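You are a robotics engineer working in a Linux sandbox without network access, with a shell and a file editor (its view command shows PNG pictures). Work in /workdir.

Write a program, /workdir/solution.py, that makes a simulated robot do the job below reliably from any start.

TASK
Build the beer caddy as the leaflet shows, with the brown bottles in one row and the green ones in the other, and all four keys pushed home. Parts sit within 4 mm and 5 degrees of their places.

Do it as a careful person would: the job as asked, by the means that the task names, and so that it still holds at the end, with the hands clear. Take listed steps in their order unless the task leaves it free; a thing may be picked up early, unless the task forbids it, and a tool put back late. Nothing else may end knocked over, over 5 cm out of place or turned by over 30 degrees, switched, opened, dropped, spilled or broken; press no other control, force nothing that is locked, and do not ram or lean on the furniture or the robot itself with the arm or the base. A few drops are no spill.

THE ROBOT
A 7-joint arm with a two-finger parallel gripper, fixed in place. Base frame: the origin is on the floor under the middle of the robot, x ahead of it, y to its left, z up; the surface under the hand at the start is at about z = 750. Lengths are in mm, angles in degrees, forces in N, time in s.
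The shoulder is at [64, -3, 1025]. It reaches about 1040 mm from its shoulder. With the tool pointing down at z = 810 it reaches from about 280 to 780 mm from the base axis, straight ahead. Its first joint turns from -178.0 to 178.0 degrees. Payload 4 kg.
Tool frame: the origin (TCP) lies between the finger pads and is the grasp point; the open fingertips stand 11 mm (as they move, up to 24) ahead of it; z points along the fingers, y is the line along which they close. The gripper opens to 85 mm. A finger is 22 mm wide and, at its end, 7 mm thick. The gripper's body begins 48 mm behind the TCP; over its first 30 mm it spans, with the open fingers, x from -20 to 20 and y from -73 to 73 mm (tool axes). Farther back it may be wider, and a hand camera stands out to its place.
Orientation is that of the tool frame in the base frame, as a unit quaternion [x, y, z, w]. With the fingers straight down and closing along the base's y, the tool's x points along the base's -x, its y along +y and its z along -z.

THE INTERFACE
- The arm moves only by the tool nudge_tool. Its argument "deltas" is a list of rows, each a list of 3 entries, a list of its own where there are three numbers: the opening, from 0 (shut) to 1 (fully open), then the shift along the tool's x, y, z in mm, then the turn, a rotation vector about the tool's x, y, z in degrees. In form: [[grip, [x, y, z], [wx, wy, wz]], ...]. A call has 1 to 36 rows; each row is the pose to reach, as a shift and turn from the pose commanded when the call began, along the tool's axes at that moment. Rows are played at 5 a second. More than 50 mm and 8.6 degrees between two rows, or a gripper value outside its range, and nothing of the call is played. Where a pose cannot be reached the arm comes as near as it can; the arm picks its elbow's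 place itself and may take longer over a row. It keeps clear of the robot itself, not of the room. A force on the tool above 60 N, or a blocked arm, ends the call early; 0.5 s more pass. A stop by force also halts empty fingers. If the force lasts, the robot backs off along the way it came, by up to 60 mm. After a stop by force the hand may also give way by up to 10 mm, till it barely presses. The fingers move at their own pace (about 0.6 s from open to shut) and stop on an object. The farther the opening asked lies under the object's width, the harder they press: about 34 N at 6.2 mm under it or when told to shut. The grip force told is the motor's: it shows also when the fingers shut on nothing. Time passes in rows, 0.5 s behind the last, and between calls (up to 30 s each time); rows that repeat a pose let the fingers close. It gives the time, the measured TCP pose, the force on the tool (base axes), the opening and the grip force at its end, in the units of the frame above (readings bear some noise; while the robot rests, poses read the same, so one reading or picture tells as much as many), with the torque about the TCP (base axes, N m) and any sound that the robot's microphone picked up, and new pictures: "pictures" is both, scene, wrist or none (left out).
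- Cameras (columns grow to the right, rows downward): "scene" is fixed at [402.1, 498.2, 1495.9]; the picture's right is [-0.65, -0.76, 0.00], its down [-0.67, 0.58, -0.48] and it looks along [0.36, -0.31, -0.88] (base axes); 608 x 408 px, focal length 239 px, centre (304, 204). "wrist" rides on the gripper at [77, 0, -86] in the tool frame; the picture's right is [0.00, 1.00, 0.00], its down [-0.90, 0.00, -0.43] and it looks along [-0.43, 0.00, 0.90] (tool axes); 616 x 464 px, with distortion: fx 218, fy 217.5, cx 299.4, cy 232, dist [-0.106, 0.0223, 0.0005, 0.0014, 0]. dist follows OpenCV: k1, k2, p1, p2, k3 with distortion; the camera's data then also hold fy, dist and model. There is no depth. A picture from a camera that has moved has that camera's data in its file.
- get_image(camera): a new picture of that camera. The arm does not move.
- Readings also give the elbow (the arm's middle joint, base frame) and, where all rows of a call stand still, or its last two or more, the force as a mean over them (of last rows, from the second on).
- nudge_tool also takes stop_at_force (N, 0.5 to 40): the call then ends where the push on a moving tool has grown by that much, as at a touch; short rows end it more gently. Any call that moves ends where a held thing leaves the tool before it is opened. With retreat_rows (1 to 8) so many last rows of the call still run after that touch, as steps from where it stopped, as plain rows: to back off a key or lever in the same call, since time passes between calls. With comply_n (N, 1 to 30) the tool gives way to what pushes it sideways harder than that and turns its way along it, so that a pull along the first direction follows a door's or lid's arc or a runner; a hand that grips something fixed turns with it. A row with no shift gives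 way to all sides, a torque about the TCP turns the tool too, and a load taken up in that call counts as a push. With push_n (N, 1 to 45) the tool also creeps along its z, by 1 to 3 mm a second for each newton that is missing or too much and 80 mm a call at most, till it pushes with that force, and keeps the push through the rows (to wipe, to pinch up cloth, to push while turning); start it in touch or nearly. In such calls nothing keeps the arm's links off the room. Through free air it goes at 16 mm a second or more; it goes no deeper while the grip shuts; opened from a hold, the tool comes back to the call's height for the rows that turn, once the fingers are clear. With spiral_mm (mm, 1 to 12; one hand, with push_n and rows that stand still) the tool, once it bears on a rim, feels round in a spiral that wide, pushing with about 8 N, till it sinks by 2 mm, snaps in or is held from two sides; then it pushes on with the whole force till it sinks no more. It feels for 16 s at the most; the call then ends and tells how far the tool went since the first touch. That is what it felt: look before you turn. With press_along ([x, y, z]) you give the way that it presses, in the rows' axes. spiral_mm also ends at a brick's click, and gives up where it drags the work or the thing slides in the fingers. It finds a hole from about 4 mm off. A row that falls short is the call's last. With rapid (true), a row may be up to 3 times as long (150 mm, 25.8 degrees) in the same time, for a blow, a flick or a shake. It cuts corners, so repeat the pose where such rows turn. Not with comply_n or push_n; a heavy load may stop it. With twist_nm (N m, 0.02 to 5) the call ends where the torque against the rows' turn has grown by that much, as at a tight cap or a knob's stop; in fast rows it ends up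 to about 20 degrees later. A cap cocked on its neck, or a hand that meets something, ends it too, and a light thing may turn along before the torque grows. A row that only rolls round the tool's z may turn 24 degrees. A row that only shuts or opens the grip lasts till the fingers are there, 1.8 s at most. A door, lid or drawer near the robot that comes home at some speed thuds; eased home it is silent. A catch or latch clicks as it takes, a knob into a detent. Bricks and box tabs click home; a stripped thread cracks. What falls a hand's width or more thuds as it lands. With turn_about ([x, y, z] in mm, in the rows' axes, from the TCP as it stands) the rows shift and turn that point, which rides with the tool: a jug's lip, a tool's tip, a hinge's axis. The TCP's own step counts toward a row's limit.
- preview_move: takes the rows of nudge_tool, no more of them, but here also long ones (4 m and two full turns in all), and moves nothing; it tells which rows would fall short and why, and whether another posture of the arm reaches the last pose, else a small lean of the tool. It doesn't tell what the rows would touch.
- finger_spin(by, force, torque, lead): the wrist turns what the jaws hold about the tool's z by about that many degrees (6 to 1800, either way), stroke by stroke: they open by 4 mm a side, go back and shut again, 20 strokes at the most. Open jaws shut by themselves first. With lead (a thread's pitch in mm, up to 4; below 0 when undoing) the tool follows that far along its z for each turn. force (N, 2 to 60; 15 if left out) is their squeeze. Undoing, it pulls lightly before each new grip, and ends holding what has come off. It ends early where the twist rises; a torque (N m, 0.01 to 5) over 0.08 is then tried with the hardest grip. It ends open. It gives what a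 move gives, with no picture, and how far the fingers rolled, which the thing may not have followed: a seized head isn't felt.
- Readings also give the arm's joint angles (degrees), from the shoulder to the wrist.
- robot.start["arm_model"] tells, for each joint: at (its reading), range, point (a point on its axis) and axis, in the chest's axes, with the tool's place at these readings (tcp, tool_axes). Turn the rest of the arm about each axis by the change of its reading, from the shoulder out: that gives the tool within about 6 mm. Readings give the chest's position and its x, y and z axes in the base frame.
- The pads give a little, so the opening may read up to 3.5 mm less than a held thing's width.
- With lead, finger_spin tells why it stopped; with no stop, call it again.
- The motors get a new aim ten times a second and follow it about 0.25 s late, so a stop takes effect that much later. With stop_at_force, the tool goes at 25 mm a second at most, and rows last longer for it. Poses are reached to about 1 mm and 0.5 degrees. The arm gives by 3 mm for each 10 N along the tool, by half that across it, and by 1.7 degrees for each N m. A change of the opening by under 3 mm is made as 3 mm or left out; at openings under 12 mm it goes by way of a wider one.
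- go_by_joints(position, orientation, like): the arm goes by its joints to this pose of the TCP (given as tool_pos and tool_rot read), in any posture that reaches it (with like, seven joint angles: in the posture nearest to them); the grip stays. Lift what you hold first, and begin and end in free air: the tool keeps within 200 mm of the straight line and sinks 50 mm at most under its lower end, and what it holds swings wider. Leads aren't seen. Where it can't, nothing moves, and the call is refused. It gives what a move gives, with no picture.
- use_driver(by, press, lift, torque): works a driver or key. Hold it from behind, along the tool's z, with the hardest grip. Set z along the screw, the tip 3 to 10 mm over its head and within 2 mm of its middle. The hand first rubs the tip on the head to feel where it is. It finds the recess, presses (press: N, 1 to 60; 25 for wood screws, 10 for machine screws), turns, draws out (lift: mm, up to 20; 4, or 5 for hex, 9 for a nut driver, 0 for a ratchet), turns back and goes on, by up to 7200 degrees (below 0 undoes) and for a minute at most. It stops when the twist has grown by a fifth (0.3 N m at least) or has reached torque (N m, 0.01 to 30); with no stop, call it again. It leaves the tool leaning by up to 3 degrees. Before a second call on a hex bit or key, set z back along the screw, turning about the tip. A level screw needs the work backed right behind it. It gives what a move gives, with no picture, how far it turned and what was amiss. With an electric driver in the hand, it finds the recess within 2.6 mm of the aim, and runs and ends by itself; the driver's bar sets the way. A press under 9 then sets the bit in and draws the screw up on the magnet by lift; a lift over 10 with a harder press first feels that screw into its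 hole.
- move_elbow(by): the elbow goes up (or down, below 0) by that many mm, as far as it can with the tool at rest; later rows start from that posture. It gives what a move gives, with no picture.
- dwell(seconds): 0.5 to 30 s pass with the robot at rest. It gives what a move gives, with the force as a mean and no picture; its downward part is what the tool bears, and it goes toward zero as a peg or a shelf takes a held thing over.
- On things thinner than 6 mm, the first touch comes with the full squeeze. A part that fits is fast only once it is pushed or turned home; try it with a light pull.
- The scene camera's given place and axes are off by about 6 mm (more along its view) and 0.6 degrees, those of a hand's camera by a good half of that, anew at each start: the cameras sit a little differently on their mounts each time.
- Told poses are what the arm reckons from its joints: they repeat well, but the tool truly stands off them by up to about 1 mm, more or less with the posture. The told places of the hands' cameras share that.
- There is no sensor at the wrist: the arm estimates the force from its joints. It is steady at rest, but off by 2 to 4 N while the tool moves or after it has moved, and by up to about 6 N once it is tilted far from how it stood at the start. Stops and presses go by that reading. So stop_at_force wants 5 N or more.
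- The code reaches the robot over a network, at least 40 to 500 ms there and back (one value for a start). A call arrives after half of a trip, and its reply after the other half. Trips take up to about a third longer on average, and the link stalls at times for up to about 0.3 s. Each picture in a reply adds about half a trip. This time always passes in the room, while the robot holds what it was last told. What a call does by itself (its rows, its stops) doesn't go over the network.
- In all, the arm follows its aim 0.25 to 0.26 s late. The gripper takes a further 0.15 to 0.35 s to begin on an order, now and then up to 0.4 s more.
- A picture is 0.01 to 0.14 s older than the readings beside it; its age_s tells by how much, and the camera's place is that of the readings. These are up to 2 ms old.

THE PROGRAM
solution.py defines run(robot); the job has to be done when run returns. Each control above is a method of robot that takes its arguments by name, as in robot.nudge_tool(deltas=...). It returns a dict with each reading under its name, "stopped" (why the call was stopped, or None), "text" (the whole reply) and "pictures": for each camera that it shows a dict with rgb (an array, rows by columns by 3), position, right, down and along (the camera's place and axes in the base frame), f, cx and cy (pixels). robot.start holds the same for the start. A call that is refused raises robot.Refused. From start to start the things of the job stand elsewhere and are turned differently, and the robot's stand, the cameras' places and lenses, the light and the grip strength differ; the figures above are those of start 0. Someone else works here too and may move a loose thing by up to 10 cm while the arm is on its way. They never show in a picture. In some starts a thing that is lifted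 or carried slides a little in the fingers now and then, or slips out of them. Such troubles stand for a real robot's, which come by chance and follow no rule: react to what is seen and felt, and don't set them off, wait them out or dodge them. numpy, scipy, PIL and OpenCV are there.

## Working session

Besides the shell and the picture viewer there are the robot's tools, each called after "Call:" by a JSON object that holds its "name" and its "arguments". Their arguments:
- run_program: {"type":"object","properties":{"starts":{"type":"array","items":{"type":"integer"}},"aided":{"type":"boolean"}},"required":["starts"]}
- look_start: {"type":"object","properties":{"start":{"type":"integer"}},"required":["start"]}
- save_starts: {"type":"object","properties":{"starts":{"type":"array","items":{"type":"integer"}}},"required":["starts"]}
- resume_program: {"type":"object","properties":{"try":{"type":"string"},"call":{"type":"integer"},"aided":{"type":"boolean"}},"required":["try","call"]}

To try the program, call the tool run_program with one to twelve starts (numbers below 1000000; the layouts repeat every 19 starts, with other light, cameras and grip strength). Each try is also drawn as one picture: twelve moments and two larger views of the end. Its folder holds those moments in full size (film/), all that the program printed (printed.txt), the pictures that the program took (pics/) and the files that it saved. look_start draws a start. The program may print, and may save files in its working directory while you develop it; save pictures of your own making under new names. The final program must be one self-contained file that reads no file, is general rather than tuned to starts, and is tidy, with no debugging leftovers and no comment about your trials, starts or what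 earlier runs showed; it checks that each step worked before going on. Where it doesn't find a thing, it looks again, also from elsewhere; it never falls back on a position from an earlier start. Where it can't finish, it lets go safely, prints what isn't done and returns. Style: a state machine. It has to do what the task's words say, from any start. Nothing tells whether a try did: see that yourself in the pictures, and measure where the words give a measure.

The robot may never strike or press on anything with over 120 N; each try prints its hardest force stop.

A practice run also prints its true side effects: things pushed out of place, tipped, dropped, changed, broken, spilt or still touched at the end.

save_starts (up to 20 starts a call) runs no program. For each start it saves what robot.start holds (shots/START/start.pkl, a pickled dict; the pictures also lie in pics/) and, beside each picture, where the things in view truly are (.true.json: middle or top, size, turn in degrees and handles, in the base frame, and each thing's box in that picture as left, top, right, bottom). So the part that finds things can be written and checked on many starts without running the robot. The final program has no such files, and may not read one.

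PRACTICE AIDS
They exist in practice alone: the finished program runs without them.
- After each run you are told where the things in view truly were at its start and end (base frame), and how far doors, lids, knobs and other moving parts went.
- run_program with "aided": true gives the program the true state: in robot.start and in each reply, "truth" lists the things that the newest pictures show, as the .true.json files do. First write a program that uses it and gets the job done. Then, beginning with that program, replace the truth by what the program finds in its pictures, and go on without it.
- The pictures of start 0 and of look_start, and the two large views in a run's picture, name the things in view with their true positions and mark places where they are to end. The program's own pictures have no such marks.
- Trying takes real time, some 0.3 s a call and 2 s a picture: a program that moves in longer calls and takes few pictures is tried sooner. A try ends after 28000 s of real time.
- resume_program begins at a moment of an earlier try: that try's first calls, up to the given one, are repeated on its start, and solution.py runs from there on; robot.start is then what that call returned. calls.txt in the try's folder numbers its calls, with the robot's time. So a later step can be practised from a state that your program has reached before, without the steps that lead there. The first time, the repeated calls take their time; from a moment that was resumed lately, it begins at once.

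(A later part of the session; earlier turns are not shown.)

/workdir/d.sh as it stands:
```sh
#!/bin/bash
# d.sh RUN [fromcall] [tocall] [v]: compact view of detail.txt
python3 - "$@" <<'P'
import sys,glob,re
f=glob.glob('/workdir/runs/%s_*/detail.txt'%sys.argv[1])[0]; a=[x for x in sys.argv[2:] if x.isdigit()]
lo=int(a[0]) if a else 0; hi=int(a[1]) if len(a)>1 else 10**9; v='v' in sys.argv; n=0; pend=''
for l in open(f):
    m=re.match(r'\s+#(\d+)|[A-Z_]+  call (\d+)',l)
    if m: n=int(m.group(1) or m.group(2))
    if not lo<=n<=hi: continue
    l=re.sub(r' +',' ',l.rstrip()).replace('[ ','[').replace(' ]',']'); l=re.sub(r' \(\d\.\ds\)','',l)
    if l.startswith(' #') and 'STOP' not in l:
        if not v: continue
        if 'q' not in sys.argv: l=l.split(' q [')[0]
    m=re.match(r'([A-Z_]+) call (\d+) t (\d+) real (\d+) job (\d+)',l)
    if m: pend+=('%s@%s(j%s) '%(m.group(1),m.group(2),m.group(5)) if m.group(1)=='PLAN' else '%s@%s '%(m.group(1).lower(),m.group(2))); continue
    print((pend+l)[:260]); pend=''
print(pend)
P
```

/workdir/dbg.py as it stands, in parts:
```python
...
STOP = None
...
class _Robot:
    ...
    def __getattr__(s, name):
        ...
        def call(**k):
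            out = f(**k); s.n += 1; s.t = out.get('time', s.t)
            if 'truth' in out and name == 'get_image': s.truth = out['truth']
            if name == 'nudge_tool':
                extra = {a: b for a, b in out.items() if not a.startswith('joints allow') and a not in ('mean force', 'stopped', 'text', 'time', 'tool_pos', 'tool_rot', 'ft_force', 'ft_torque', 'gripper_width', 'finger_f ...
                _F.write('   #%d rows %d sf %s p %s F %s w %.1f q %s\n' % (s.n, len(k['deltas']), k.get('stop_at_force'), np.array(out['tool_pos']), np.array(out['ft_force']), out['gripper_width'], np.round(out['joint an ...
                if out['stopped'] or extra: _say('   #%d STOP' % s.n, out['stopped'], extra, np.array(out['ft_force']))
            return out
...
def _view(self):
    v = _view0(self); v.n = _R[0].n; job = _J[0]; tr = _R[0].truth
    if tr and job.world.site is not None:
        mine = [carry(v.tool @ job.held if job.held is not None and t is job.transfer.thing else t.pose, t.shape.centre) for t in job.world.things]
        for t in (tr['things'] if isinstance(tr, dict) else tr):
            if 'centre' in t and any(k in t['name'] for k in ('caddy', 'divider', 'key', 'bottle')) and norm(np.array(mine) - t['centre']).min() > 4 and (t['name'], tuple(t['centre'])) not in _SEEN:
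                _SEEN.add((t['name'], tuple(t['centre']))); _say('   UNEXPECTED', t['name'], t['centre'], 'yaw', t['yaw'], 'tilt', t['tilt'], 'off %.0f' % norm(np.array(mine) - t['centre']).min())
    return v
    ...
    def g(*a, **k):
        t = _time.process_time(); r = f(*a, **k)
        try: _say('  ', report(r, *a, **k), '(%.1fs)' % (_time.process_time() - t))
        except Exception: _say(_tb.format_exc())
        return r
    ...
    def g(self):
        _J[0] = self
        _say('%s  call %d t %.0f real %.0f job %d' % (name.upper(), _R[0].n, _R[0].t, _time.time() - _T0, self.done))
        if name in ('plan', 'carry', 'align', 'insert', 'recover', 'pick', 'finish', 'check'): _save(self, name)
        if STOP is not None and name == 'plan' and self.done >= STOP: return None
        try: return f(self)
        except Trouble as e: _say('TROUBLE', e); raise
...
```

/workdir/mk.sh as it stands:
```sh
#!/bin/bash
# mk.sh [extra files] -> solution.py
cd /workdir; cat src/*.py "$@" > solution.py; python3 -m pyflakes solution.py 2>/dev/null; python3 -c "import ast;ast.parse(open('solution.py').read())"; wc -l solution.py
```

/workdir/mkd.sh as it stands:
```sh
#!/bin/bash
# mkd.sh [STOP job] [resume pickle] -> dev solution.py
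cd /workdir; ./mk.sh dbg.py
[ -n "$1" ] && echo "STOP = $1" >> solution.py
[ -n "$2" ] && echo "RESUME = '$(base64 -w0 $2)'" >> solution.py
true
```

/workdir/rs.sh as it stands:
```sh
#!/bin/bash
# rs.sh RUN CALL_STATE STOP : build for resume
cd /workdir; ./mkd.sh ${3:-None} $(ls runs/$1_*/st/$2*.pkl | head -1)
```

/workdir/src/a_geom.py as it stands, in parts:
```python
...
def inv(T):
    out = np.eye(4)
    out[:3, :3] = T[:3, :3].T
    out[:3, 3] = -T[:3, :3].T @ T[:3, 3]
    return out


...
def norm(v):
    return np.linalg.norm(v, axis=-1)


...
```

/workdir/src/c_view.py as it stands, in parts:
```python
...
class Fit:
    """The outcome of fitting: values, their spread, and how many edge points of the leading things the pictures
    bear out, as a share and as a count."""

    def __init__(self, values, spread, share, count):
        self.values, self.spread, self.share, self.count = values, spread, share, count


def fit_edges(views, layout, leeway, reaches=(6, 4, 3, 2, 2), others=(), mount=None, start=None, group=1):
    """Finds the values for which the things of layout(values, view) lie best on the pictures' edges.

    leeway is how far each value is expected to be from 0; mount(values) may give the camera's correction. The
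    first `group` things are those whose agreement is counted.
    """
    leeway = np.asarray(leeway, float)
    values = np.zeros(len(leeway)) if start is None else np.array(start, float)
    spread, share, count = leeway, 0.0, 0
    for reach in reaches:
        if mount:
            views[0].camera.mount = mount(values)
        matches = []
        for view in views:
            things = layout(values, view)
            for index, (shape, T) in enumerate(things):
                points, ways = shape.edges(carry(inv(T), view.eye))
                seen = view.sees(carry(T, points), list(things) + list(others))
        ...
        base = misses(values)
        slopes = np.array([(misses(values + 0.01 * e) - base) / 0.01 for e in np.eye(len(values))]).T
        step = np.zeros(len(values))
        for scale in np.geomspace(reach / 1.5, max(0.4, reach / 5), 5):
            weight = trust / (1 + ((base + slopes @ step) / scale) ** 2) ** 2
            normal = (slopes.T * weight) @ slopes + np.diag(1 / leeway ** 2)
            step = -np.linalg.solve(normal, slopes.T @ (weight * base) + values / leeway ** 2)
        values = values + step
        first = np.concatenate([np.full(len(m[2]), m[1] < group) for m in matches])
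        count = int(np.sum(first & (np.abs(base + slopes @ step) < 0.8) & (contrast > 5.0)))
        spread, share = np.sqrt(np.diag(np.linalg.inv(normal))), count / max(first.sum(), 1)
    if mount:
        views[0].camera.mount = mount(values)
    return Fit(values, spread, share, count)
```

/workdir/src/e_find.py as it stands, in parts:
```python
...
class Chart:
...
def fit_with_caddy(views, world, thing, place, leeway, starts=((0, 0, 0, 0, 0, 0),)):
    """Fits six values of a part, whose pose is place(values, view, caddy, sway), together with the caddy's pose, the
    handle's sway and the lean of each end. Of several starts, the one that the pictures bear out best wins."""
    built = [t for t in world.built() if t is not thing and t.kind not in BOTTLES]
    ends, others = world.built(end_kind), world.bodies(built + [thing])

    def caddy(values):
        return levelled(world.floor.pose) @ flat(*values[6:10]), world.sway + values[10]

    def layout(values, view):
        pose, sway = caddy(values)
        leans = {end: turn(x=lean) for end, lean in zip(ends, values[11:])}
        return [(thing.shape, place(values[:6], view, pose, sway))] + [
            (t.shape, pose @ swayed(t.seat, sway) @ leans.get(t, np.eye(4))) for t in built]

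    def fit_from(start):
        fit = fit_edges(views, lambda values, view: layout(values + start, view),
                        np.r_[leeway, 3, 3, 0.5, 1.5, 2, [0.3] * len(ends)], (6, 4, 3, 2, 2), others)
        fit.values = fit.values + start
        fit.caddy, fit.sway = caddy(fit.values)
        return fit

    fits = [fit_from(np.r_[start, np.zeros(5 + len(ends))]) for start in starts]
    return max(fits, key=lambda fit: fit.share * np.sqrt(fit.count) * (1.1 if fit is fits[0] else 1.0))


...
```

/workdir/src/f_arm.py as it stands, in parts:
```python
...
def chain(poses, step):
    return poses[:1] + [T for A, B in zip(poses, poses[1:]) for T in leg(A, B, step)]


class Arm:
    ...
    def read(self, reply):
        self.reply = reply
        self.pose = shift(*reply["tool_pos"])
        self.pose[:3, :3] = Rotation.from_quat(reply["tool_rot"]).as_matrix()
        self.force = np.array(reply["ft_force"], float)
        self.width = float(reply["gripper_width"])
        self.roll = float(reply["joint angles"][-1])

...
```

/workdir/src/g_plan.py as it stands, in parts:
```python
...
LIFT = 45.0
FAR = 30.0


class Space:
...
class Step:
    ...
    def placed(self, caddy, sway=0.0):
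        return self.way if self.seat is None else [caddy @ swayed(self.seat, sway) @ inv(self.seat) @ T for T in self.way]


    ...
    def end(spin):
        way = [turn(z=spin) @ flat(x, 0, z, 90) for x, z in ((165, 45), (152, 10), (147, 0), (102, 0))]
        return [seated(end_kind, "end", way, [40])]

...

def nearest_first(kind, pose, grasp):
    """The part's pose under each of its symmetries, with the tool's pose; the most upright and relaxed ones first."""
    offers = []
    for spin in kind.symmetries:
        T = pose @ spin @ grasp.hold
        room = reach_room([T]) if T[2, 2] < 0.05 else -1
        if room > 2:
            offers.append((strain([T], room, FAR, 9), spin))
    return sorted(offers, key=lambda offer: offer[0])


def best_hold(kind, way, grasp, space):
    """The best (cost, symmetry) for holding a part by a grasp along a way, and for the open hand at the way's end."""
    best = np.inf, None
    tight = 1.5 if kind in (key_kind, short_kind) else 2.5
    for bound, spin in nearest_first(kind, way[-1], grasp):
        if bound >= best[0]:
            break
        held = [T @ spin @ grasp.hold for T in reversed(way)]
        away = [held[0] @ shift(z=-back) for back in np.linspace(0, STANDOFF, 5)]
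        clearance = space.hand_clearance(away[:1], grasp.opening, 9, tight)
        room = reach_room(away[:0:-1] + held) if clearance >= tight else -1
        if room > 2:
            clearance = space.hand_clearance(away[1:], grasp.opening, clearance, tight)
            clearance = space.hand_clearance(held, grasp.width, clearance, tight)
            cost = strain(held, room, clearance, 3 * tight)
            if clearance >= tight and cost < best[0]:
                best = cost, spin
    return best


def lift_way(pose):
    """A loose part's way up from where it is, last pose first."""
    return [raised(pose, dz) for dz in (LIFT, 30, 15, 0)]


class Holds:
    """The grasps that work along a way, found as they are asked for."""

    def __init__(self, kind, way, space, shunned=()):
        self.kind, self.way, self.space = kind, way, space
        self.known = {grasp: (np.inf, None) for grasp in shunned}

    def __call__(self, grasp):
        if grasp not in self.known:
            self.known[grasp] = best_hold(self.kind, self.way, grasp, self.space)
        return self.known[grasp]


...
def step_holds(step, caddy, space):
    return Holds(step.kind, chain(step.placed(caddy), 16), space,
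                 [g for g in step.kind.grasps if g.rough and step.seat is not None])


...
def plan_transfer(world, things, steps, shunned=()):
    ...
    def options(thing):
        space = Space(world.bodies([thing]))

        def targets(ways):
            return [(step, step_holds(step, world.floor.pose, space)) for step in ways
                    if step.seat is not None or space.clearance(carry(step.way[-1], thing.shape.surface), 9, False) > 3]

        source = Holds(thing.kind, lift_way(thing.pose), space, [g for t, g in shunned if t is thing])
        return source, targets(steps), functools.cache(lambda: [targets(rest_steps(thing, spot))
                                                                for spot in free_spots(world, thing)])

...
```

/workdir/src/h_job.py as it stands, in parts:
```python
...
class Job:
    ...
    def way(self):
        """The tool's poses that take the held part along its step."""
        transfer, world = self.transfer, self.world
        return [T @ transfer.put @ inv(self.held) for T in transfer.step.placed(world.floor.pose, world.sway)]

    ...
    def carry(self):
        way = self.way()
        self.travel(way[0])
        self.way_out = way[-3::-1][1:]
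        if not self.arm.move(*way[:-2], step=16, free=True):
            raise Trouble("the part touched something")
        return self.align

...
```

```bash
cd /workdir && ./d.sh 014
```

```text
PLAN@380(j15)  plan handle: handle at [479.5 221.8 778.] tilt 0 g0 -> [0. 0. 238.1]
inspect@380 pick@380  [0] refit pic 382 handle d [-0.3 -0.2 0.1] sh 0.94 n 159 T-est [0.8 -0.6 0.] yaw -0.0 tilt 0/0.0
carry@386 align@388  [1] hold pic 389 xzp [0.6 1. -0.] sd [0.6 0.8 0.6] cad [0. 0. 0. 0. 0. 0. 0.] sh 0.87 n 67 T-est [-0.6 0.9 0.8] yaw -0.1 tilt 0/0.2 | T-est [0.4 -0.5 0.]
insert@389 release@396 verify@398  [2] seat pic 399 d [0.9 -0.4 0.5 -0.3 0.8 0.3] cad [1.5 -0.2 0.6 -0.2 0. -0.2 -0.] sh 0.92 n 144 T-est [0. 0.1 -1.2] yaw -0.4 tilt 0/0.9
PLAN@399(j16)  plan handle key: key at [480.4 165. 780.] tilt 0 g1 -> [115.4 0. 232.]
inspect@399  [3] key pic 403 score 1.08 at [480.7 164.9 780.] z [0. 0. 100.] T-est [-0.7 -0.5 0.] yaw 1.6 tilt 0/0.0
pick@403  [4] refit pic 405 key d [-0. -0.1 1.4] sh 0.92 n 72 T-est [-0.7 -0.5 0.] yaw 0.2 tilt 0/0.0
carry@409 align@411  [5] hold pic 412 xzp [-1.3 -1.1 0.2] sd [0.8 1.2 0.6] cad [-0.5 -0.1 0.2 0.1 -2.2 -0.1 0.] sh 0.76 n 29 T-est [-0.5 -0.8 -1.3] yaw -0.2 tilt 1/0.3 | T-est [-0.6 -0.2 -0.2]
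 [6] hold pic 414 xzp [-0.1 -0.1 0.1] sd [0.8 1.1 0.7] cad [0. 0.1 0.2 0. 0. -0.1 0.] sh 0.76 n 29 T-est [-1.2 -0.1 -1.5] yaw -0.3 tilt 1/0.2 | T-est [-0.6 -0.3 -0.2]
insert@414  #417 STOP stopped in row 10: the force on the tool changed by as much as was asked; the commanded pose now lies on the row's line, as far along as the tool got {'stopped in row 10': "the force on the tool changed by as much as was asked; the comman
 #420 STOP stopped in row 10: the force on the tool changed by as much as was asked; the commanded pose now lies on the row's line, as far along as the tool got {'stopped in row 10': "the force on the tool changed by as much as was asked; the commanded pose no
TROUBLE the part does not go in
recover@427 carry@428 align@430  UNEXPECTED caddy handle [468.0, -48.0, 996.0] yaw 90.0 tilt 0 off 6
 [7] hold pic 431 xzp [-0.2 -0.3 0.1] sd [0.8 1.1 0.6] cad [-0.2 -0.1 0.4 -0.1 -0.1 -0. 0.] sh 0.76 n 29 T-est [-0.9 -0.4 -1.7] yaw -0.2 tilt 1/0.3 | T-est [-0.4 -0.2 -0.4]
insert@431  #434 STOP stopped in row 10: the force on the tool changed by as much as was asked; the commanded pose now lies on the row's line, as far along as the tool got {'stopped in row 10': "the force on the tool changed by as much as was asked; the comman
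 #437 STOP stopped in row 10: the force on the tool changed by as much as was asked; the commanded pose now lies on the row's line, as far along as the tool got {'stopped in row 10': "the force on the tool changed by as much as was asked; the commanded pose no
 #440 STOP stopped in row 10: the force on the tool changed by as much as was asked; the commanded pose now lies on the row's line, as far along as the tool got {'stopped in row 10': "the force on the tool changed by as much as was asked; the commanded pose no
 #443 STOP stopped in row 10: the force on the tool changed by as much as was asked; the commanded pose now lies on the row's line, as far along as the tool got {'stopped in row 10': "the force on the tool changed by as much as was asked; the commanded pose no
TROUBLE the part does not go in
recover@444 carry@445 align@447  UNEXPECTED caddy handle [469.0, -45.0, 996.0] yaw 90.0 tilt 0 off 9
 [8] hold pic 448 xzp [0. -0.3 0.2] sd [0.8 1.1 0.6] cad [-0. -0.1 0.4 -0. -0.1 -0. -0.] sh 0.79 n 30 T-est [-0.3 -0.9 -1.8] yaw 0.2 tilt 1/0.1 | T-est [-0.4 -0.1 -0.4]
insert@448  #451 STOP stopped in row 10: the force on the tool changed by as much as was asked; the commanded pose now lies on the row's line, as far along as the tool got {'stopped in row 10': "the force on the tool changed by as much as was asked; the comman
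 #454 STOP stopped in row 10: the force on the tool changed by as much as was asked; the commanded pose now lies on the row's line, as far along as the tool got {'stopped in row 10': "the force on the tool changed by as much as was asked; the commanded pose no
 #457 STOP stopped in row 10: the force on the tool changed by as much as was asked; the commanded pose now lies on the row's line, as far along as the tool got {'stopped in row 10': "the force on the tool changed by as much as was asked; the commanded pose no
 #460 STOP stopped in row 10: the force on the tool changed by as much as was asked; the commanded pose now lies on the row's line, as far along as the tool got {'stopped in row 10': "the force on the tool changed by as much as was asked; the commanded pose no
TROUBLE the part does not go in
recover@461 carry@462 align@464  UNEXPECTED caddy handle [469.0, -43.0, 996.0] yaw 90.0 tilt 0 off 11
 [9] hold pic 465 xzp [1.1 0.8 -0.2] sd [0.8 1.2 0.6] cad [-0.4 -0.7 0.1 0.1 0. -0. 0.] sh 0.33 n 13 T-est [0.4 -0.4 -0.8] yaw 0.1 tilt 0/0.0 | T-est [-0. 0.6 -0.1]
insert@465  touch beyond -1.0
release@473 survey@475  [10] key pic 491 score 1.00 at [479.6 165.7 780.] z [0. 0. 100.] T-est [-0.6 -0.6 0.] yaw 0.5 tilt 0/0.0
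 [11] key pic 491 score 0.95 at [280.7 211. 761.] z [0. 100. 0.] T-est [1. 0. -0.1] yaw 0.9 tilt 90/90.0
 [12] stock pic 491 ['key 479,165 t0', 'key 280,210 t90']
PLAN@491(j16)  plan handle key: key at [479.6 165.7 780.] tilt 0 g16 -> [115.4 0. 232.]
inspect@491  [13] key pic 495 score 1.02 at [479.7 165.3 780.] z [0. 0. 100.] T-est [-0.2 -0.4 0.] yaw 0.8 tilt 0/0.0
pick@495  [14] refit pic 497 key d [0.1 -0. 1.5] sh 0.92 n 81 T-est [-0.2 -0.3 0.] yaw -0.7 tilt 0/0.0
carry@501 align@503  [15] hold pic 504 xzp [-0.6 -0.3 0.1] sd [0.8 0.9 0.6] cad [0.1 -0.2 0.2 0.1 -2.9 0.1 -0.] sh 0.82 n 40 T-est [0.5 -0.5 -0.4] yaw 0.1 tilt 1/0.4 | T-est [-0.5 0.1 -0.2]
insert@504 TROUBLE the part does not go in
recover@517 carry@518 align@520  UNEXPECTED caddy handle [468.0, -43.0, 996.0] yaw 90.0 tilt 0 off 14
 [16] hold pic 521 xzp [0.1 -0.5 0.2] sd [0.8 0.9 0.6] cad [0.2 0.1 0.2 0. -0.1 -0.4 -0.] sh 0.84 n 41 T-est [-0.5 -0.2 -0.3] yaw -0.1 tilt 0/0.4 | T-est [-0.7 0. -0.2]
insert@521  #533 STOP stopped in row 10: the force on the tool changed by as much as was asked; the commanded pose now lies on the row's line, as far along as the tool got {'stopped in row 10': "the force on the tool changed by as much as was asked; the comman
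TROUBLE the part does not go in
recover@534 carry@535 align@537  UNEXPECTED caddy handle [468.0, -44.0, 996.0] yaw 90.0 tilt 0 off 13
 [17] hold pic 538 xzp [0. -0.3 0.2] sd [0.7 0.9 0.6] cad [-0.1 0.2 0.3 -0. -0.9 -0.7 0.] sh 0.88 n 43 T-est [-0.8 -0.2 -0.2] yaw -0.2 tilt 0/0.4 | T-est [-0.5 -0.2 -0.3]
insert@538  #550 STOP stopped in row 10: the force on the tool changed by as much as was asked; the commanded pose now lies on the row's line, as far along as the tool got {'stopped in row 10': "the force on the tool changed by as much as was asked; the comman
TROUBLE the part does not go in
recover@551 carry@552 align@554  [18] hold pic 555 xzp [-0.1 0.1 0.2] sd [0.7 0.8 0.6] cad [-0.6 0.4 -0. -0.4 0. -0. 0.] sh 0.88 n 42 T-est [-0.8 -0.6 -0.4] yaw 0.1 tilt 0/0.3 | T-est [0.1 -0.6 0.]
insert@555  touch beyond -0.5
release@563 survey@565  [19] key pic 581 score 1.00 at [479.3 164.9 780.] z [0. 0. 100.] T-est [-0.7 -0.9 0.] yaw -0.1 tilt 0/0.0
 [20] key pic 581 score 0.94 at [280.8 211.1 761.] z [0. 100. 0.] T-est [1.1 0. -0.] yaw 1.2 tilt 90/90.0
 [21] stock pic 581 ['key 479,164 t0', 'key 280,211 t90']
PLAN@581(j16)  plan handle key: key at [479.3 164.9 780.] tilt 0 g12 -> [115.4 0. 232.]
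inspect@581  [22] key pic 585 score 1.00 at [479.3 164.3 780.] z [0. 0. 100.] T-est [-0.1 -0.8 0.] yaw 0.1 tilt 0/0.0
pick@585  [23] refit pic 587 key d [0.1 -0.5 0.8] sh 0.84 n 69 T-est [0.3 -0.6 0.] yaw -0.6 tilt 0/0.0
carry@591 align@593  [24] hold pic 594 xzp [0.3 0.2 -0.] sd [0.7 0.8 0.6] cad [0.8 0. 0.4 -0.1 1.8 -0.8 -0.1] sh 0.82 n 40 T-est [0.6 0.2 0.] yaw -0.3 tilt 0/0.2 | T-est [-0.5 -0.1 -0.4]
insert@594 TROUBLE the part does not go in
recover@607 carry@608 align@610  [25] hold pic 611 xzp [0.1 0.1 -0.1] sd [0.8 0.8 0.6] cad [0.2 -0.3 0.3 0. 0.6 -0.6 -0.1] sh 0.83 n 40 T-est [0.1 0.3 0.1] yaw -0.3 tilt 0/0.1 | T-est [-0.7 0.1 -0.3]
insert@611 TROUBLE the part does not go in
recover@624 carry@625 align@627  [26] hold pic 628 xzp [-0.1 -0. -0.1] sd [0.8 0.8 0.6] cad [-0.2 0.1 0.4 -0.1 -0.2 -0.6 -0.] sh 0.82 n 40 T-est [0.3 0.1 -0.1] yaw -0.3 tilt 0/0.2 | T-est [-0.5 0.1 -0.4]
insert@628 TROUBLE the part does not go in
recover@641 give_up@642 
```

```bash
cd /workdir && sed -i "s/_say('   #%d STOP' % s.n, out\['stopped'\], extra, np.array(out\['ft_force'\]))/_say('   #%d STOP' % s.n, (out['stopped'] or '')[:60], {a: b for a, b in extra.items() if a not in (out['stopped'] or '')} or '', np.array(out['ft_force']))/" dbg.py && python3 show.py 014 2 5 15 both s=4 c=3 crop=240,120,360,290 && python3 - <<'E'
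import cv2,numpy as np
a=cv2.imread('/workdir/v/a.png'); print(a.shape)
E
```

```text
(1368, 1452, 3)
```

View /workdir/v/a.png

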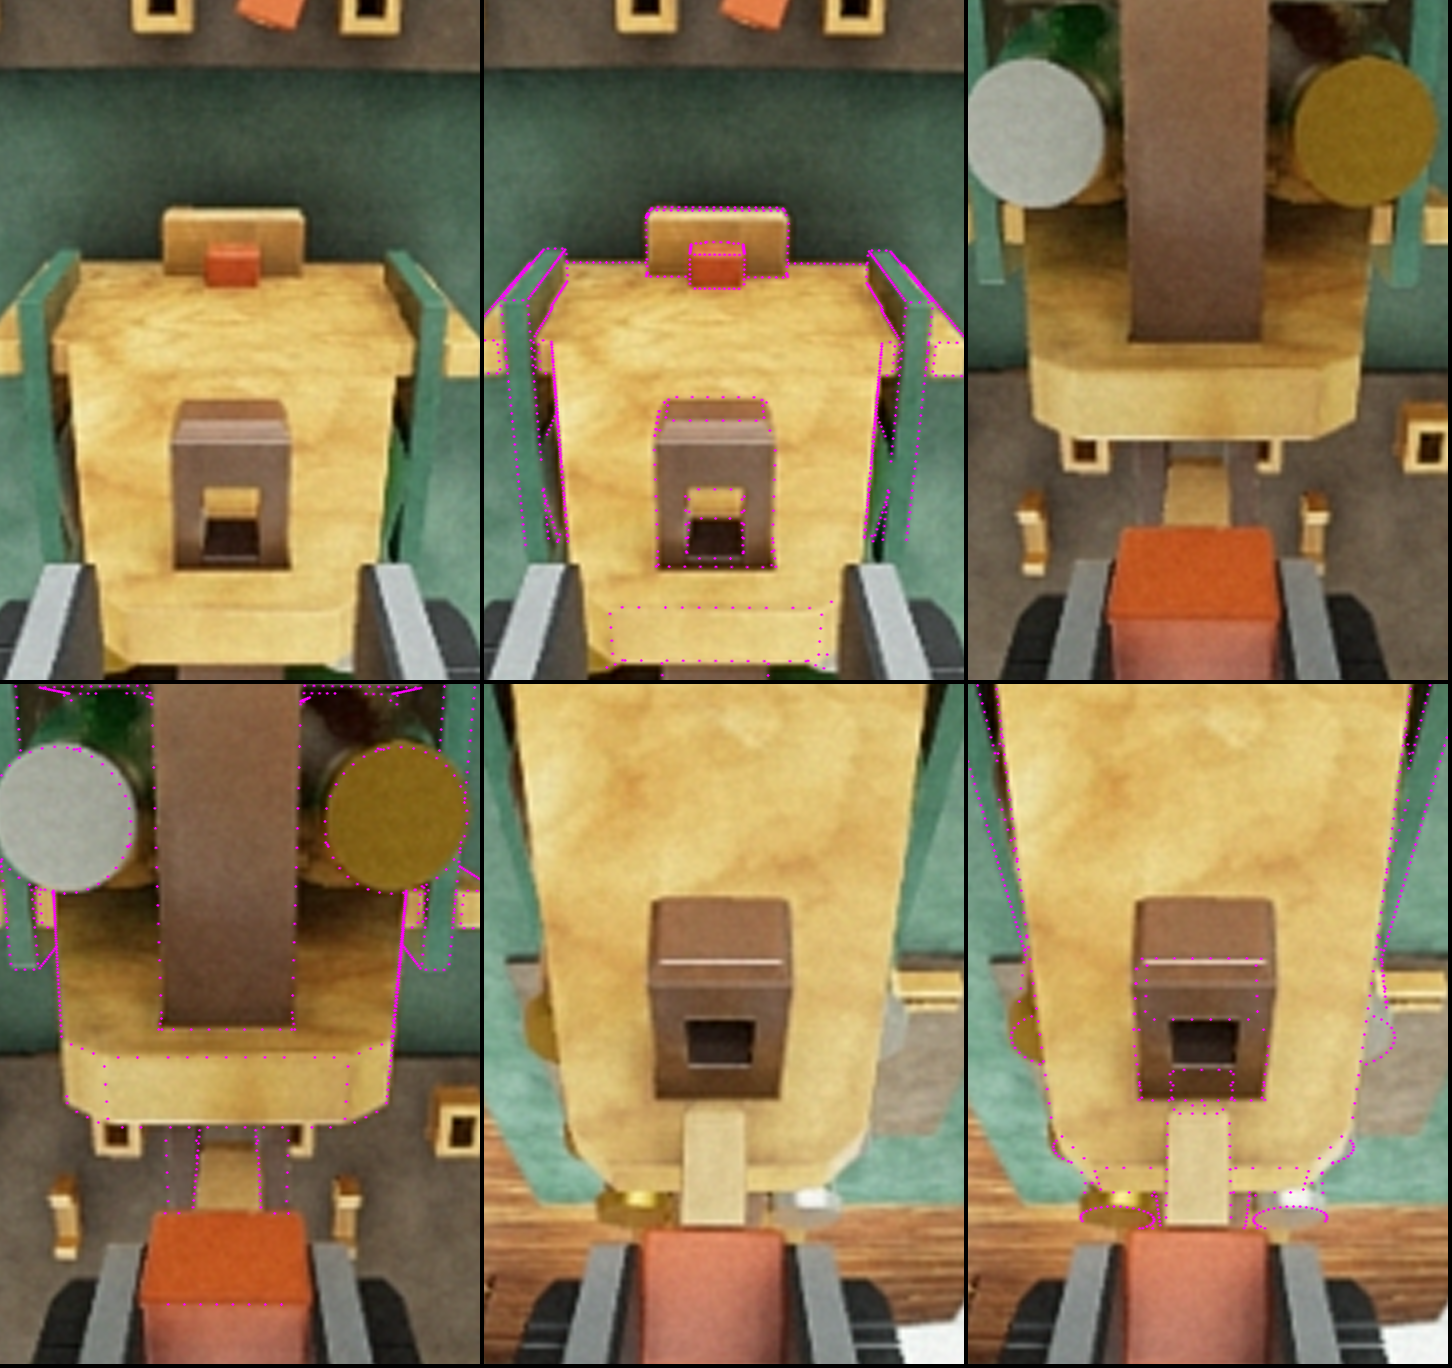

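```bash
cd /workdir && python3 - <<'E'
s=open('src/c_view.py').read()
s=s.replace('''    """The outcome of fitting: values, their spread, and how many edge points of the leading things the pictures
    bear out, as a share and as a count."""

    def __init__(self, values, spread, share, count):
        self.values, self.spread, self.share, self.count = values, spread, share, count
''','''    """The outcome of fitting: values, their spread, how many edge points of the leading things the pictures bear
    out (as a share and as a count), and a merit by which fits of the same things compare."""

    def __init__(self, values, spread, borne_out, leading):
        self.values, self.spread = values, spread
        self.count = int(np.sum(borne_out & leading))
        self.share = self.count / max(leading.sum(), 1)
        self.merit = np.sum((borne_out - 0.4) * (1 + leading))
''')
s=s.replace("    spread, share, count = leeway, 0.0, 0\n","    spread, borne_out, leading = leeway, np.zeros(0, bool), np.zeros(0, bool)\n")
s=s.replace('''        first = np.concatenate([np.full(len(m[2]), m[1] < group) for m in matches])
        count = int(np.sum(first & (np.abs(base + slopes @ step) < 0.8) & (contrast > 5.0)))
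        spread, share = np.sqrt(np.diag(np.linalg.inv(normal))), count / max(first.sum(), 1)
''','''        spread = np.sqrt(np.diag(np.linalg.inv(normal)))
        borne_out = (np.abs(base + slopes @ step) < 0.8) & (contrast > 5.0)
        leading = np.concatenate([np.full(len(m[2]), m[1] < group) for m in matches])
''').replace("return Fit(values, spread, share, count)","return Fit(values, spread, borne_out, leading)")
open('src/c_view.py','w').write(s)
s=open('src/e_find.py').read()
s=s.replace('''    def fit_from(start):
''','''    def fit_from(part, sway=0):
        start = np.r_[part, 0, 0, 0, 0, sway, np.zeros(len(ends))]
''').replace('''    fits = [fit_from(np.r_[start, np.zeros(5 + len(ends))]) for start in starts]
    return max(fits, key=lambda fit: fit.share * np.sqrt(fit.count) * (1.1 if fit is fits[0] else 1.0))
''','''    fits = [fit_from(start) for start in starts]
    if any(t.kind is handle_kind for t in built):
        fits += [fit_from(starts[0], sway) for sway in (3, -3, 6, -6, 9, -9, 12, -12)]
    return max(fits, key=lambda fit: fit.merit + 4 * (fit is fits[0]))
''')
open('src/e_find.py','w').write(s)
s=open('src/g_plan.py').read()
s=s.replace('''def best_hold(kind, way, grasp, space):
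    """The best (cost, symmetry) for holding a part by a grasp along a way, and for the open hand at the way's end."""
    best = np.inf, None
    tight = 1.5 if kind in (key_kind, short_kind) else 2.5
    for bound, spin in nearest_first(kind, way[-1], grasp):
        if bound >= best[0]:
            break
''','''def best_hold(kind, way, grasp, space, spins):
    """The best (cost, symmetry) for holding a part by a grasp along a way, and for the open hand at the way's end."""
    best = np.inf, None
    tight = 1.5 if kind in (key_kind, short_kind) else 2.5
    for bound, spin in nearest_first(way[-1], grasp, spins):
        if bound >= best[0]:
            break
''').replace('''def nearest_first(kind, pose, grasp):
    """The part's pose under each of its symmetries, with the tool's pose; the most upright and relaxed ones first."""
    offers = []
    for spin in kind.symmetries:''','''def nearest_first(pose, grasp, spins):
    """The symmetries under which the arm reaches a part, those with the most upright and relaxed hand first."""
    offers = []
    for spin in spins:''')
s=s.replace('''    """The grasps that work along a way, found as they are asked for."""

    def __init__(self, kind, way, space, shunned=()):
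        self.kind, self.way, self.space = kind, way, space
        self.known = {grasp: (np.inf, None) for grasp in shunned}

    def __call__(self, grasp):
        if grasp not in self.known:
            self.known[grasp] = best_hold(self.kind, self.way, grasp, self.space)
        return self.known[grasp]
''','''    """The grasps that work along a way, found as they are asked for. allowed(grasp, symmetry) rules some out."""

    def __init__(self, kind, way, space, allowed):
        self.kind, self.way, self.space, self.allowed, self.known = kind, way, space, allowed, {}

    def __call__(self, grasp):
        if grasp not in self.known:
            spins = [spin for spin in self.kind.symmetries if self.allowed(grasp, spin)]
            self.known[grasp] = best_hold(self.kind, self.way, grasp, self.space, spins)
        return self.known[grasp]
''')
s=s.replace('''    return Holds(step.kind, chain(step.placed(caddy), 16), space,
                 [g for g in step.kind.grasps if g.rough and step.seat is not None])
''','''    """A key goes in by a firm grasp, with the camera on the outer side, where it sees the hole."""
    def allowed(grasp, spin):
        return step.seat is None or step.kind is not key_kind or (not grasp.rough and carry(spin @ grasp.hold, EYE)[0] > 30)

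    return Holds(step.kind, chain(step.placed(caddy), 16), space, allowed)
''')
s=s.replace("source = Holds(thing.kind, lift_way(thing.pose), space, [g for t, g in shunned if t is thing])","source = Holds(thing.kind, lift_way(thing.pose), space, lambda grasp, _: (thing, grasp) not in shunned)")
s=s.replace("FAR = 30.0\n","FAR = 30.0\nEYE = (77.0, 0.0, -86.0)\n")
open('src/g_plan.py','w').write(s)
E
./rs.sh 014 399_plan
```

```text
2039 solution.py
```

Call:
{"name": "resume_program", "arguments": {"try": "014_start5", "call": 399, "aided": true}}

```text
start 5: the program ran to its end; ended at 1098 s after 88 calls; force stops 0; side effects: none; picture: runs/015_start5/film.png
truly, at the start (base frame, mm): caddy floor middle [541.0, -53.0, 763.0], turned -20.0 degrees; caddy end middle [498.0, -483.0, 892.0], turned -89.0 degrees; caddy side middle [497.0, -395.0, 798.0], turned 1.0 degrees; short divider middle [415.0, -264.0, 788.0], turned -89.0 degrees; caddy end middle [498.0, -439.0, 892.0], turned -89.0 degrees; caddy side middle [496.0, -351.0, 798.0], turned 1.0 degrees; short divider middle [575.0, -262.0, 788.0], turned -89.0 degrees; long divider middle [496.0, -307.0, 790.0], turned 1.0 degrees; caddy handle middle [480.0, 221.0, 778.0], turned 0.0 degrees; wedge key middle [556.0, 184.0, 780.0], turned 160.0 degrees; wedge key middle [481.0, 164.0, 780.0], turned 73.0 degrees; wedge key middle [281.0, 210.0, 761.0], turned 100.0 degrees; wedge key middle [669.0, 144.0, 772.0], turned 124.0 degrees; amber ale bottle middle [324.0, 297.0, 853.0], turned 171.0 degrees; amber ale bottle middle [455.0, 300.0, 853.0], turned 56.0 degrees; amber ale bottle middle [566.0, 286.0, 853.0], turned 95.0 degrees
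truly, at the end (base frame, mm): caddy floor middle [468.0, -53.0, 763.0], turned -90.0 degrees; caddy end middle [469.0, -155.0, 884.0], turned -90.0 degrees; caddy side middle [536.0, -53.0, 825.0], turned -90.0 degrees; caddy end middle [468.0, 49.0, 884.0], turned -90.0 degrees; caddy side middle [400.0, -53.0, 825.0], turned -90.0 degrees; caddy handle middle [468.0, -53.0, 996.0], turned 90.0 degrees; wedge key middle [467.0, 63.0, 1004.0], turned 91.0 degrees; wedge key middle [469.0, -168.0, 1004.0], turned 90.0 degrees; wedge key middle [468.0, -169.0, 776.0], turned 90.0 degrees; amber ale bottle middle [436.0, -119.0, 871.0], turned 81.0 degrees; amber ale bottle middle [435.0, 12.0, 871.0], turned 56.0 degrees; amber ale bottle middle [434.0, -53.0, 871.0], turned -100.0 degrees; pale ale bottle middle [500.0, 12.0, 871.0], turned 0.0 degrees; pale ale bottle middle [501.0, -119.0, 871.0], turned -121.0 degrees; pale ale bottle middle [502.0, -53.0, 871.0], turned -89.0 degrees
END job 18 calls 487 t 1098 real 200
```

```bash
cd /workdir && ./d.sh 015
```

```text
PLAN@399(j16)  plan handle key: key at [480.4 165. 780.] tilt 0 g20 -> [115.4 0. 232.]
inspect@399  UNEXPECTED bottle board [480.0, 275.0, 766.0] yaw -90.0 tilt 0 off 111
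 [0] key pic 403 score 1.08 at [480.7 164.8 780.] z [0. 0. 100.] T-est [-0.6 -0.5 0.] yaw 2.0 tilt 0/0.0
pick@403  [1] refit pic 405 key d [0.1 0.3 0.6] sh 0.85 n 70 T-est [-1. -0.5 0.] yaw 1.4 tilt 0/0.0
carry@409 align@411  [2] hold pic 412 xzp [-0.4 0.1 -0.] sd [0.6 0.8 0.7] cad [-0.1 -0.2 0.1 0.1 1.8 -0.1 0.] sh 0.90 n 35 T-est [0. -0.2 -0.1] yaw 0.8 tilt 1/0.1 | T-est [-1. -0.1 -0.1]
insert@412  touch beyond 0.3
release@420 verify@422  [3] seat pic 423 d [0.1 0.5 0.1 -0.3 -0.4 -0.2] cad [-0.1 0.2 0.2 -0.1 4.1 -0.1 0.] sh 0.79 n 46 T-est [-4.5 -1. -0.4] yaw 1.0 tilt 0/0.5
PLAN@423(j17)  plan set down the key: key at [280.5 211.1 761.] tilt 90 g214 -> [311.1 561.3 761.] (19.1s)
inspect@423  UNEXPECTED caddy handle [468.0, -52.0, 996.0] yaw 90.0 tilt 0 off 4
 UNEXPECTED wedge key [468.0, 63.0, 1004.0] yaw 91.0 tilt 0 off 4
 [4] key pic 427 score 1.14 at [280.9 211.1 761.] z [0. 100. 0.] T-est [1.1 -0. 0.1] yaw 0.5 tilt 90/90.0
pick@427  [5] refit pic 429 key d [-0.3 -0.2 -0.6] sh 0.84 n 72 T-est [1. 0. -0.3] yaw 1.1 tilt 90/90.0
carry@433 align@435  [6] hold pic 436 xzp [0.6 0.6 0.3] sd [0.4 0.8 0.6] cad [-0.8 -0.2 -0. 0.1 0. 0. -0.] sh 0.89 n 51 T-est [-0.1 0.4 0.] yaw -0.0 tilt 90/90.3 | T-est [-0.2 -0.1 0.]
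insert@436  touch beyond 0.7
release@440 PLAN@442(j17)  plan set down the key: key at [329.9 549.5 761.] tilt 90 g146 -> [330. 550. 750.]
inspect@442  [7] key pic 446 score 0.91 at [329. 550.4 761.] z [0. 100. 0.] T-est [-1.2 -0. 0.7] yaw 0.1 tilt 90/90.0
pick@446  [8] refit pic 448 key d [0.1 -0.4 0.3] sh 0.93 n 80 T-est [-0.9 -0. 0.5] yaw -0.3 tilt 90/90.0
carry@452 align@454  [9] hold pic 455 xzp [-0.7 -0.8 0.] sd [0.6 0.8 0.6] cad [0. 0. 0. 0. 0. 0. 0.] sh 0.73 n 30 T-est [-0.5 -0. 0.] yaw -0.1 tilt 0/0.2 | T-est [-0.2 -0.1 0.]
insert@455  touch beyond -0.1
release@459 PLAN@461(j17)  plan handle key: key at [329.7 549.2 772.] tilt 0 g0 -> [-115.4 0. 232.]
inspect@461  [10] key pic 465 score 1.09 at [329.1 549.8 772.] z [0. 0. 100.] T-est [-0.8 0.3 0.] yaw 0.1 tilt 0/0.0
pick@465  [11] refit pic 467 key d [0.1 0.1 0.3] sh 0.94 n 73 T-est [-0.8 0.4 0.] yaw -0.2 tilt 0/0.0
carry@471 align@474  [12] hold pic 475 xzp [-1.3 -0.3 -0.2] sd [0.9 0.8 0.6] cad [-0. 0.2 0.8 -0.1 -3.3 0. -0.3] sh 0.59 n 26 T-est [0.2 0.8 0.] yaw -0.2 tilt 0/0.3 | T-est [-0.1 -0.3 -0.8]
 [13] hold pic 477 xzp [-0.8 -1.2 0.2] sd [0.9 1. 0.6] cad [0.2 -0.4 0.7 -0.1 0.2 0. -0.3] sh 0.66 n 29 T-est [0.8 0.1 -0.9] yaw -0.2 tilt 0/0.2 | T-est [-0.4 0. -0.7]
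insert@477  touch beyond -0.3
release@483 verify@485  [14] seat pic 486 d [0.2 -0.2 -0.5 -0.5 -0.1 0.3] cad [-0.3 0.4 0.7 0.2 -0.5 -0. -0.3] sh 0.77 n 40 T-est [0.4 0.8 -0.3] yaw -0.5 tilt 0/0.5
PLAN@486(j18) finish@486 
```

```bash
cd /workdir && python3 show.py 015 2 3 13 both s=5 c=6 crop=270,150,330,290; python3 - <<'E'
import cv2,numpy as np
a=cv2.imread('/workdir/v/a.png'); f=cv2.imread('/workdir/runs/015_start5/film.png')[600:]
f=cv2.resize(f,(a.shape[1],int(f.shape[0]*a.shape[1]/f.shape[1])))
cv2.imwrite('/workdir/v/a.png',np.vstack([a,f]))
E
```

```text
(no output)
```

View /workdir/v/a.png

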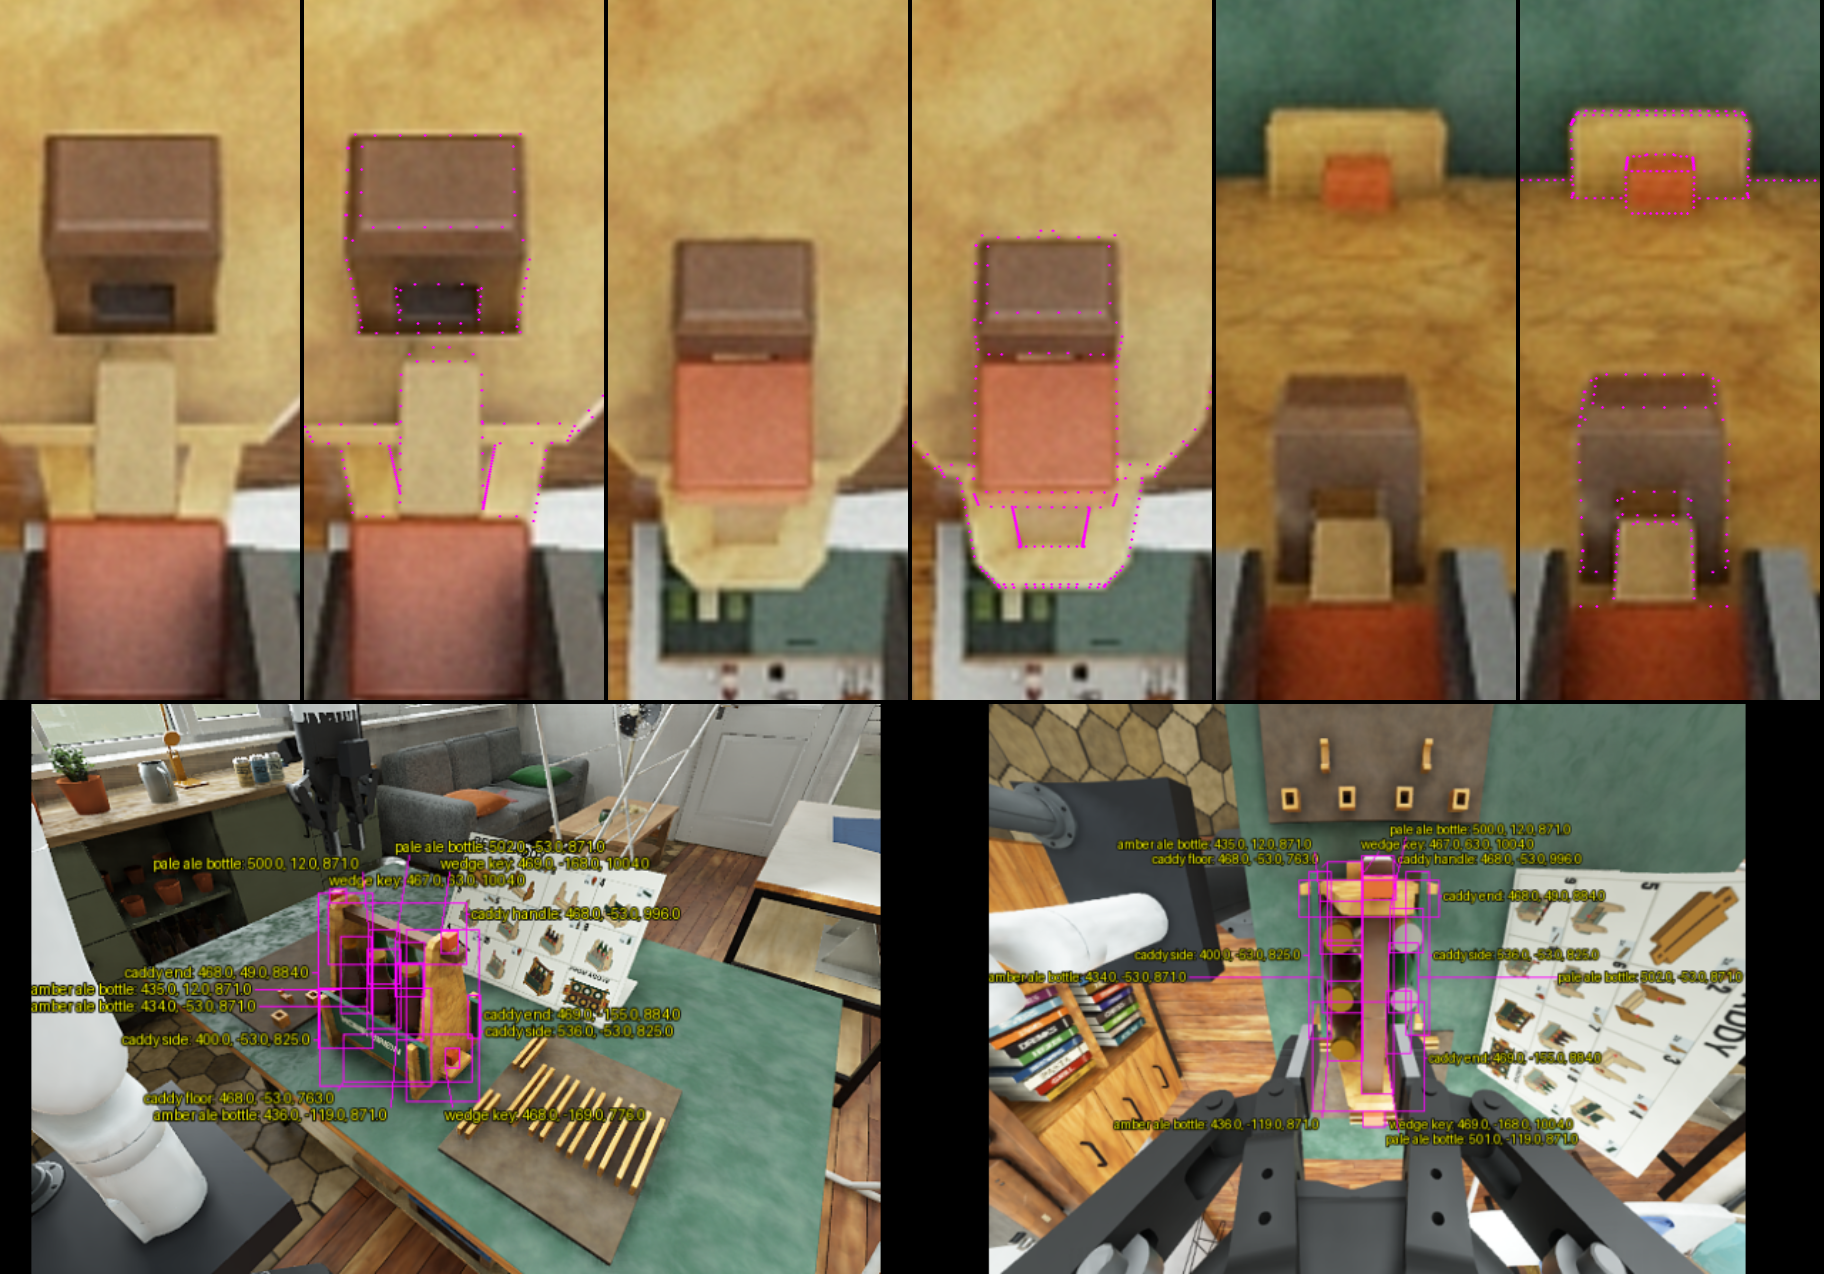

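```bash
cd /workdir && python3 - <<'E'
s=open('src/e_find.py').read()
s=s.replace('''        fit.caddy, fit.sway = caddy(fit.values)
        return fit
''','''        fit.caddy, fit.sway = caddy(fit.values)
        fit.merit -= (5 + norm(start)) * start.any()
        return fit
''').replace("fit.merit + 4 * (fit is fits[0]))","fit.merit)")
open('src/e_find.py','w').write(s)
s=open('dbg.py').read()
s=s.replace("""for k in ('caddy', 'divider', 'key', 'bottle'))""","""for k in ('caddy', 'divider', 'key', 'ale bottle'))""")
open('dbg.py','w').write(s)
E
./mkd.sh
```

```text
2040 solution.py
```

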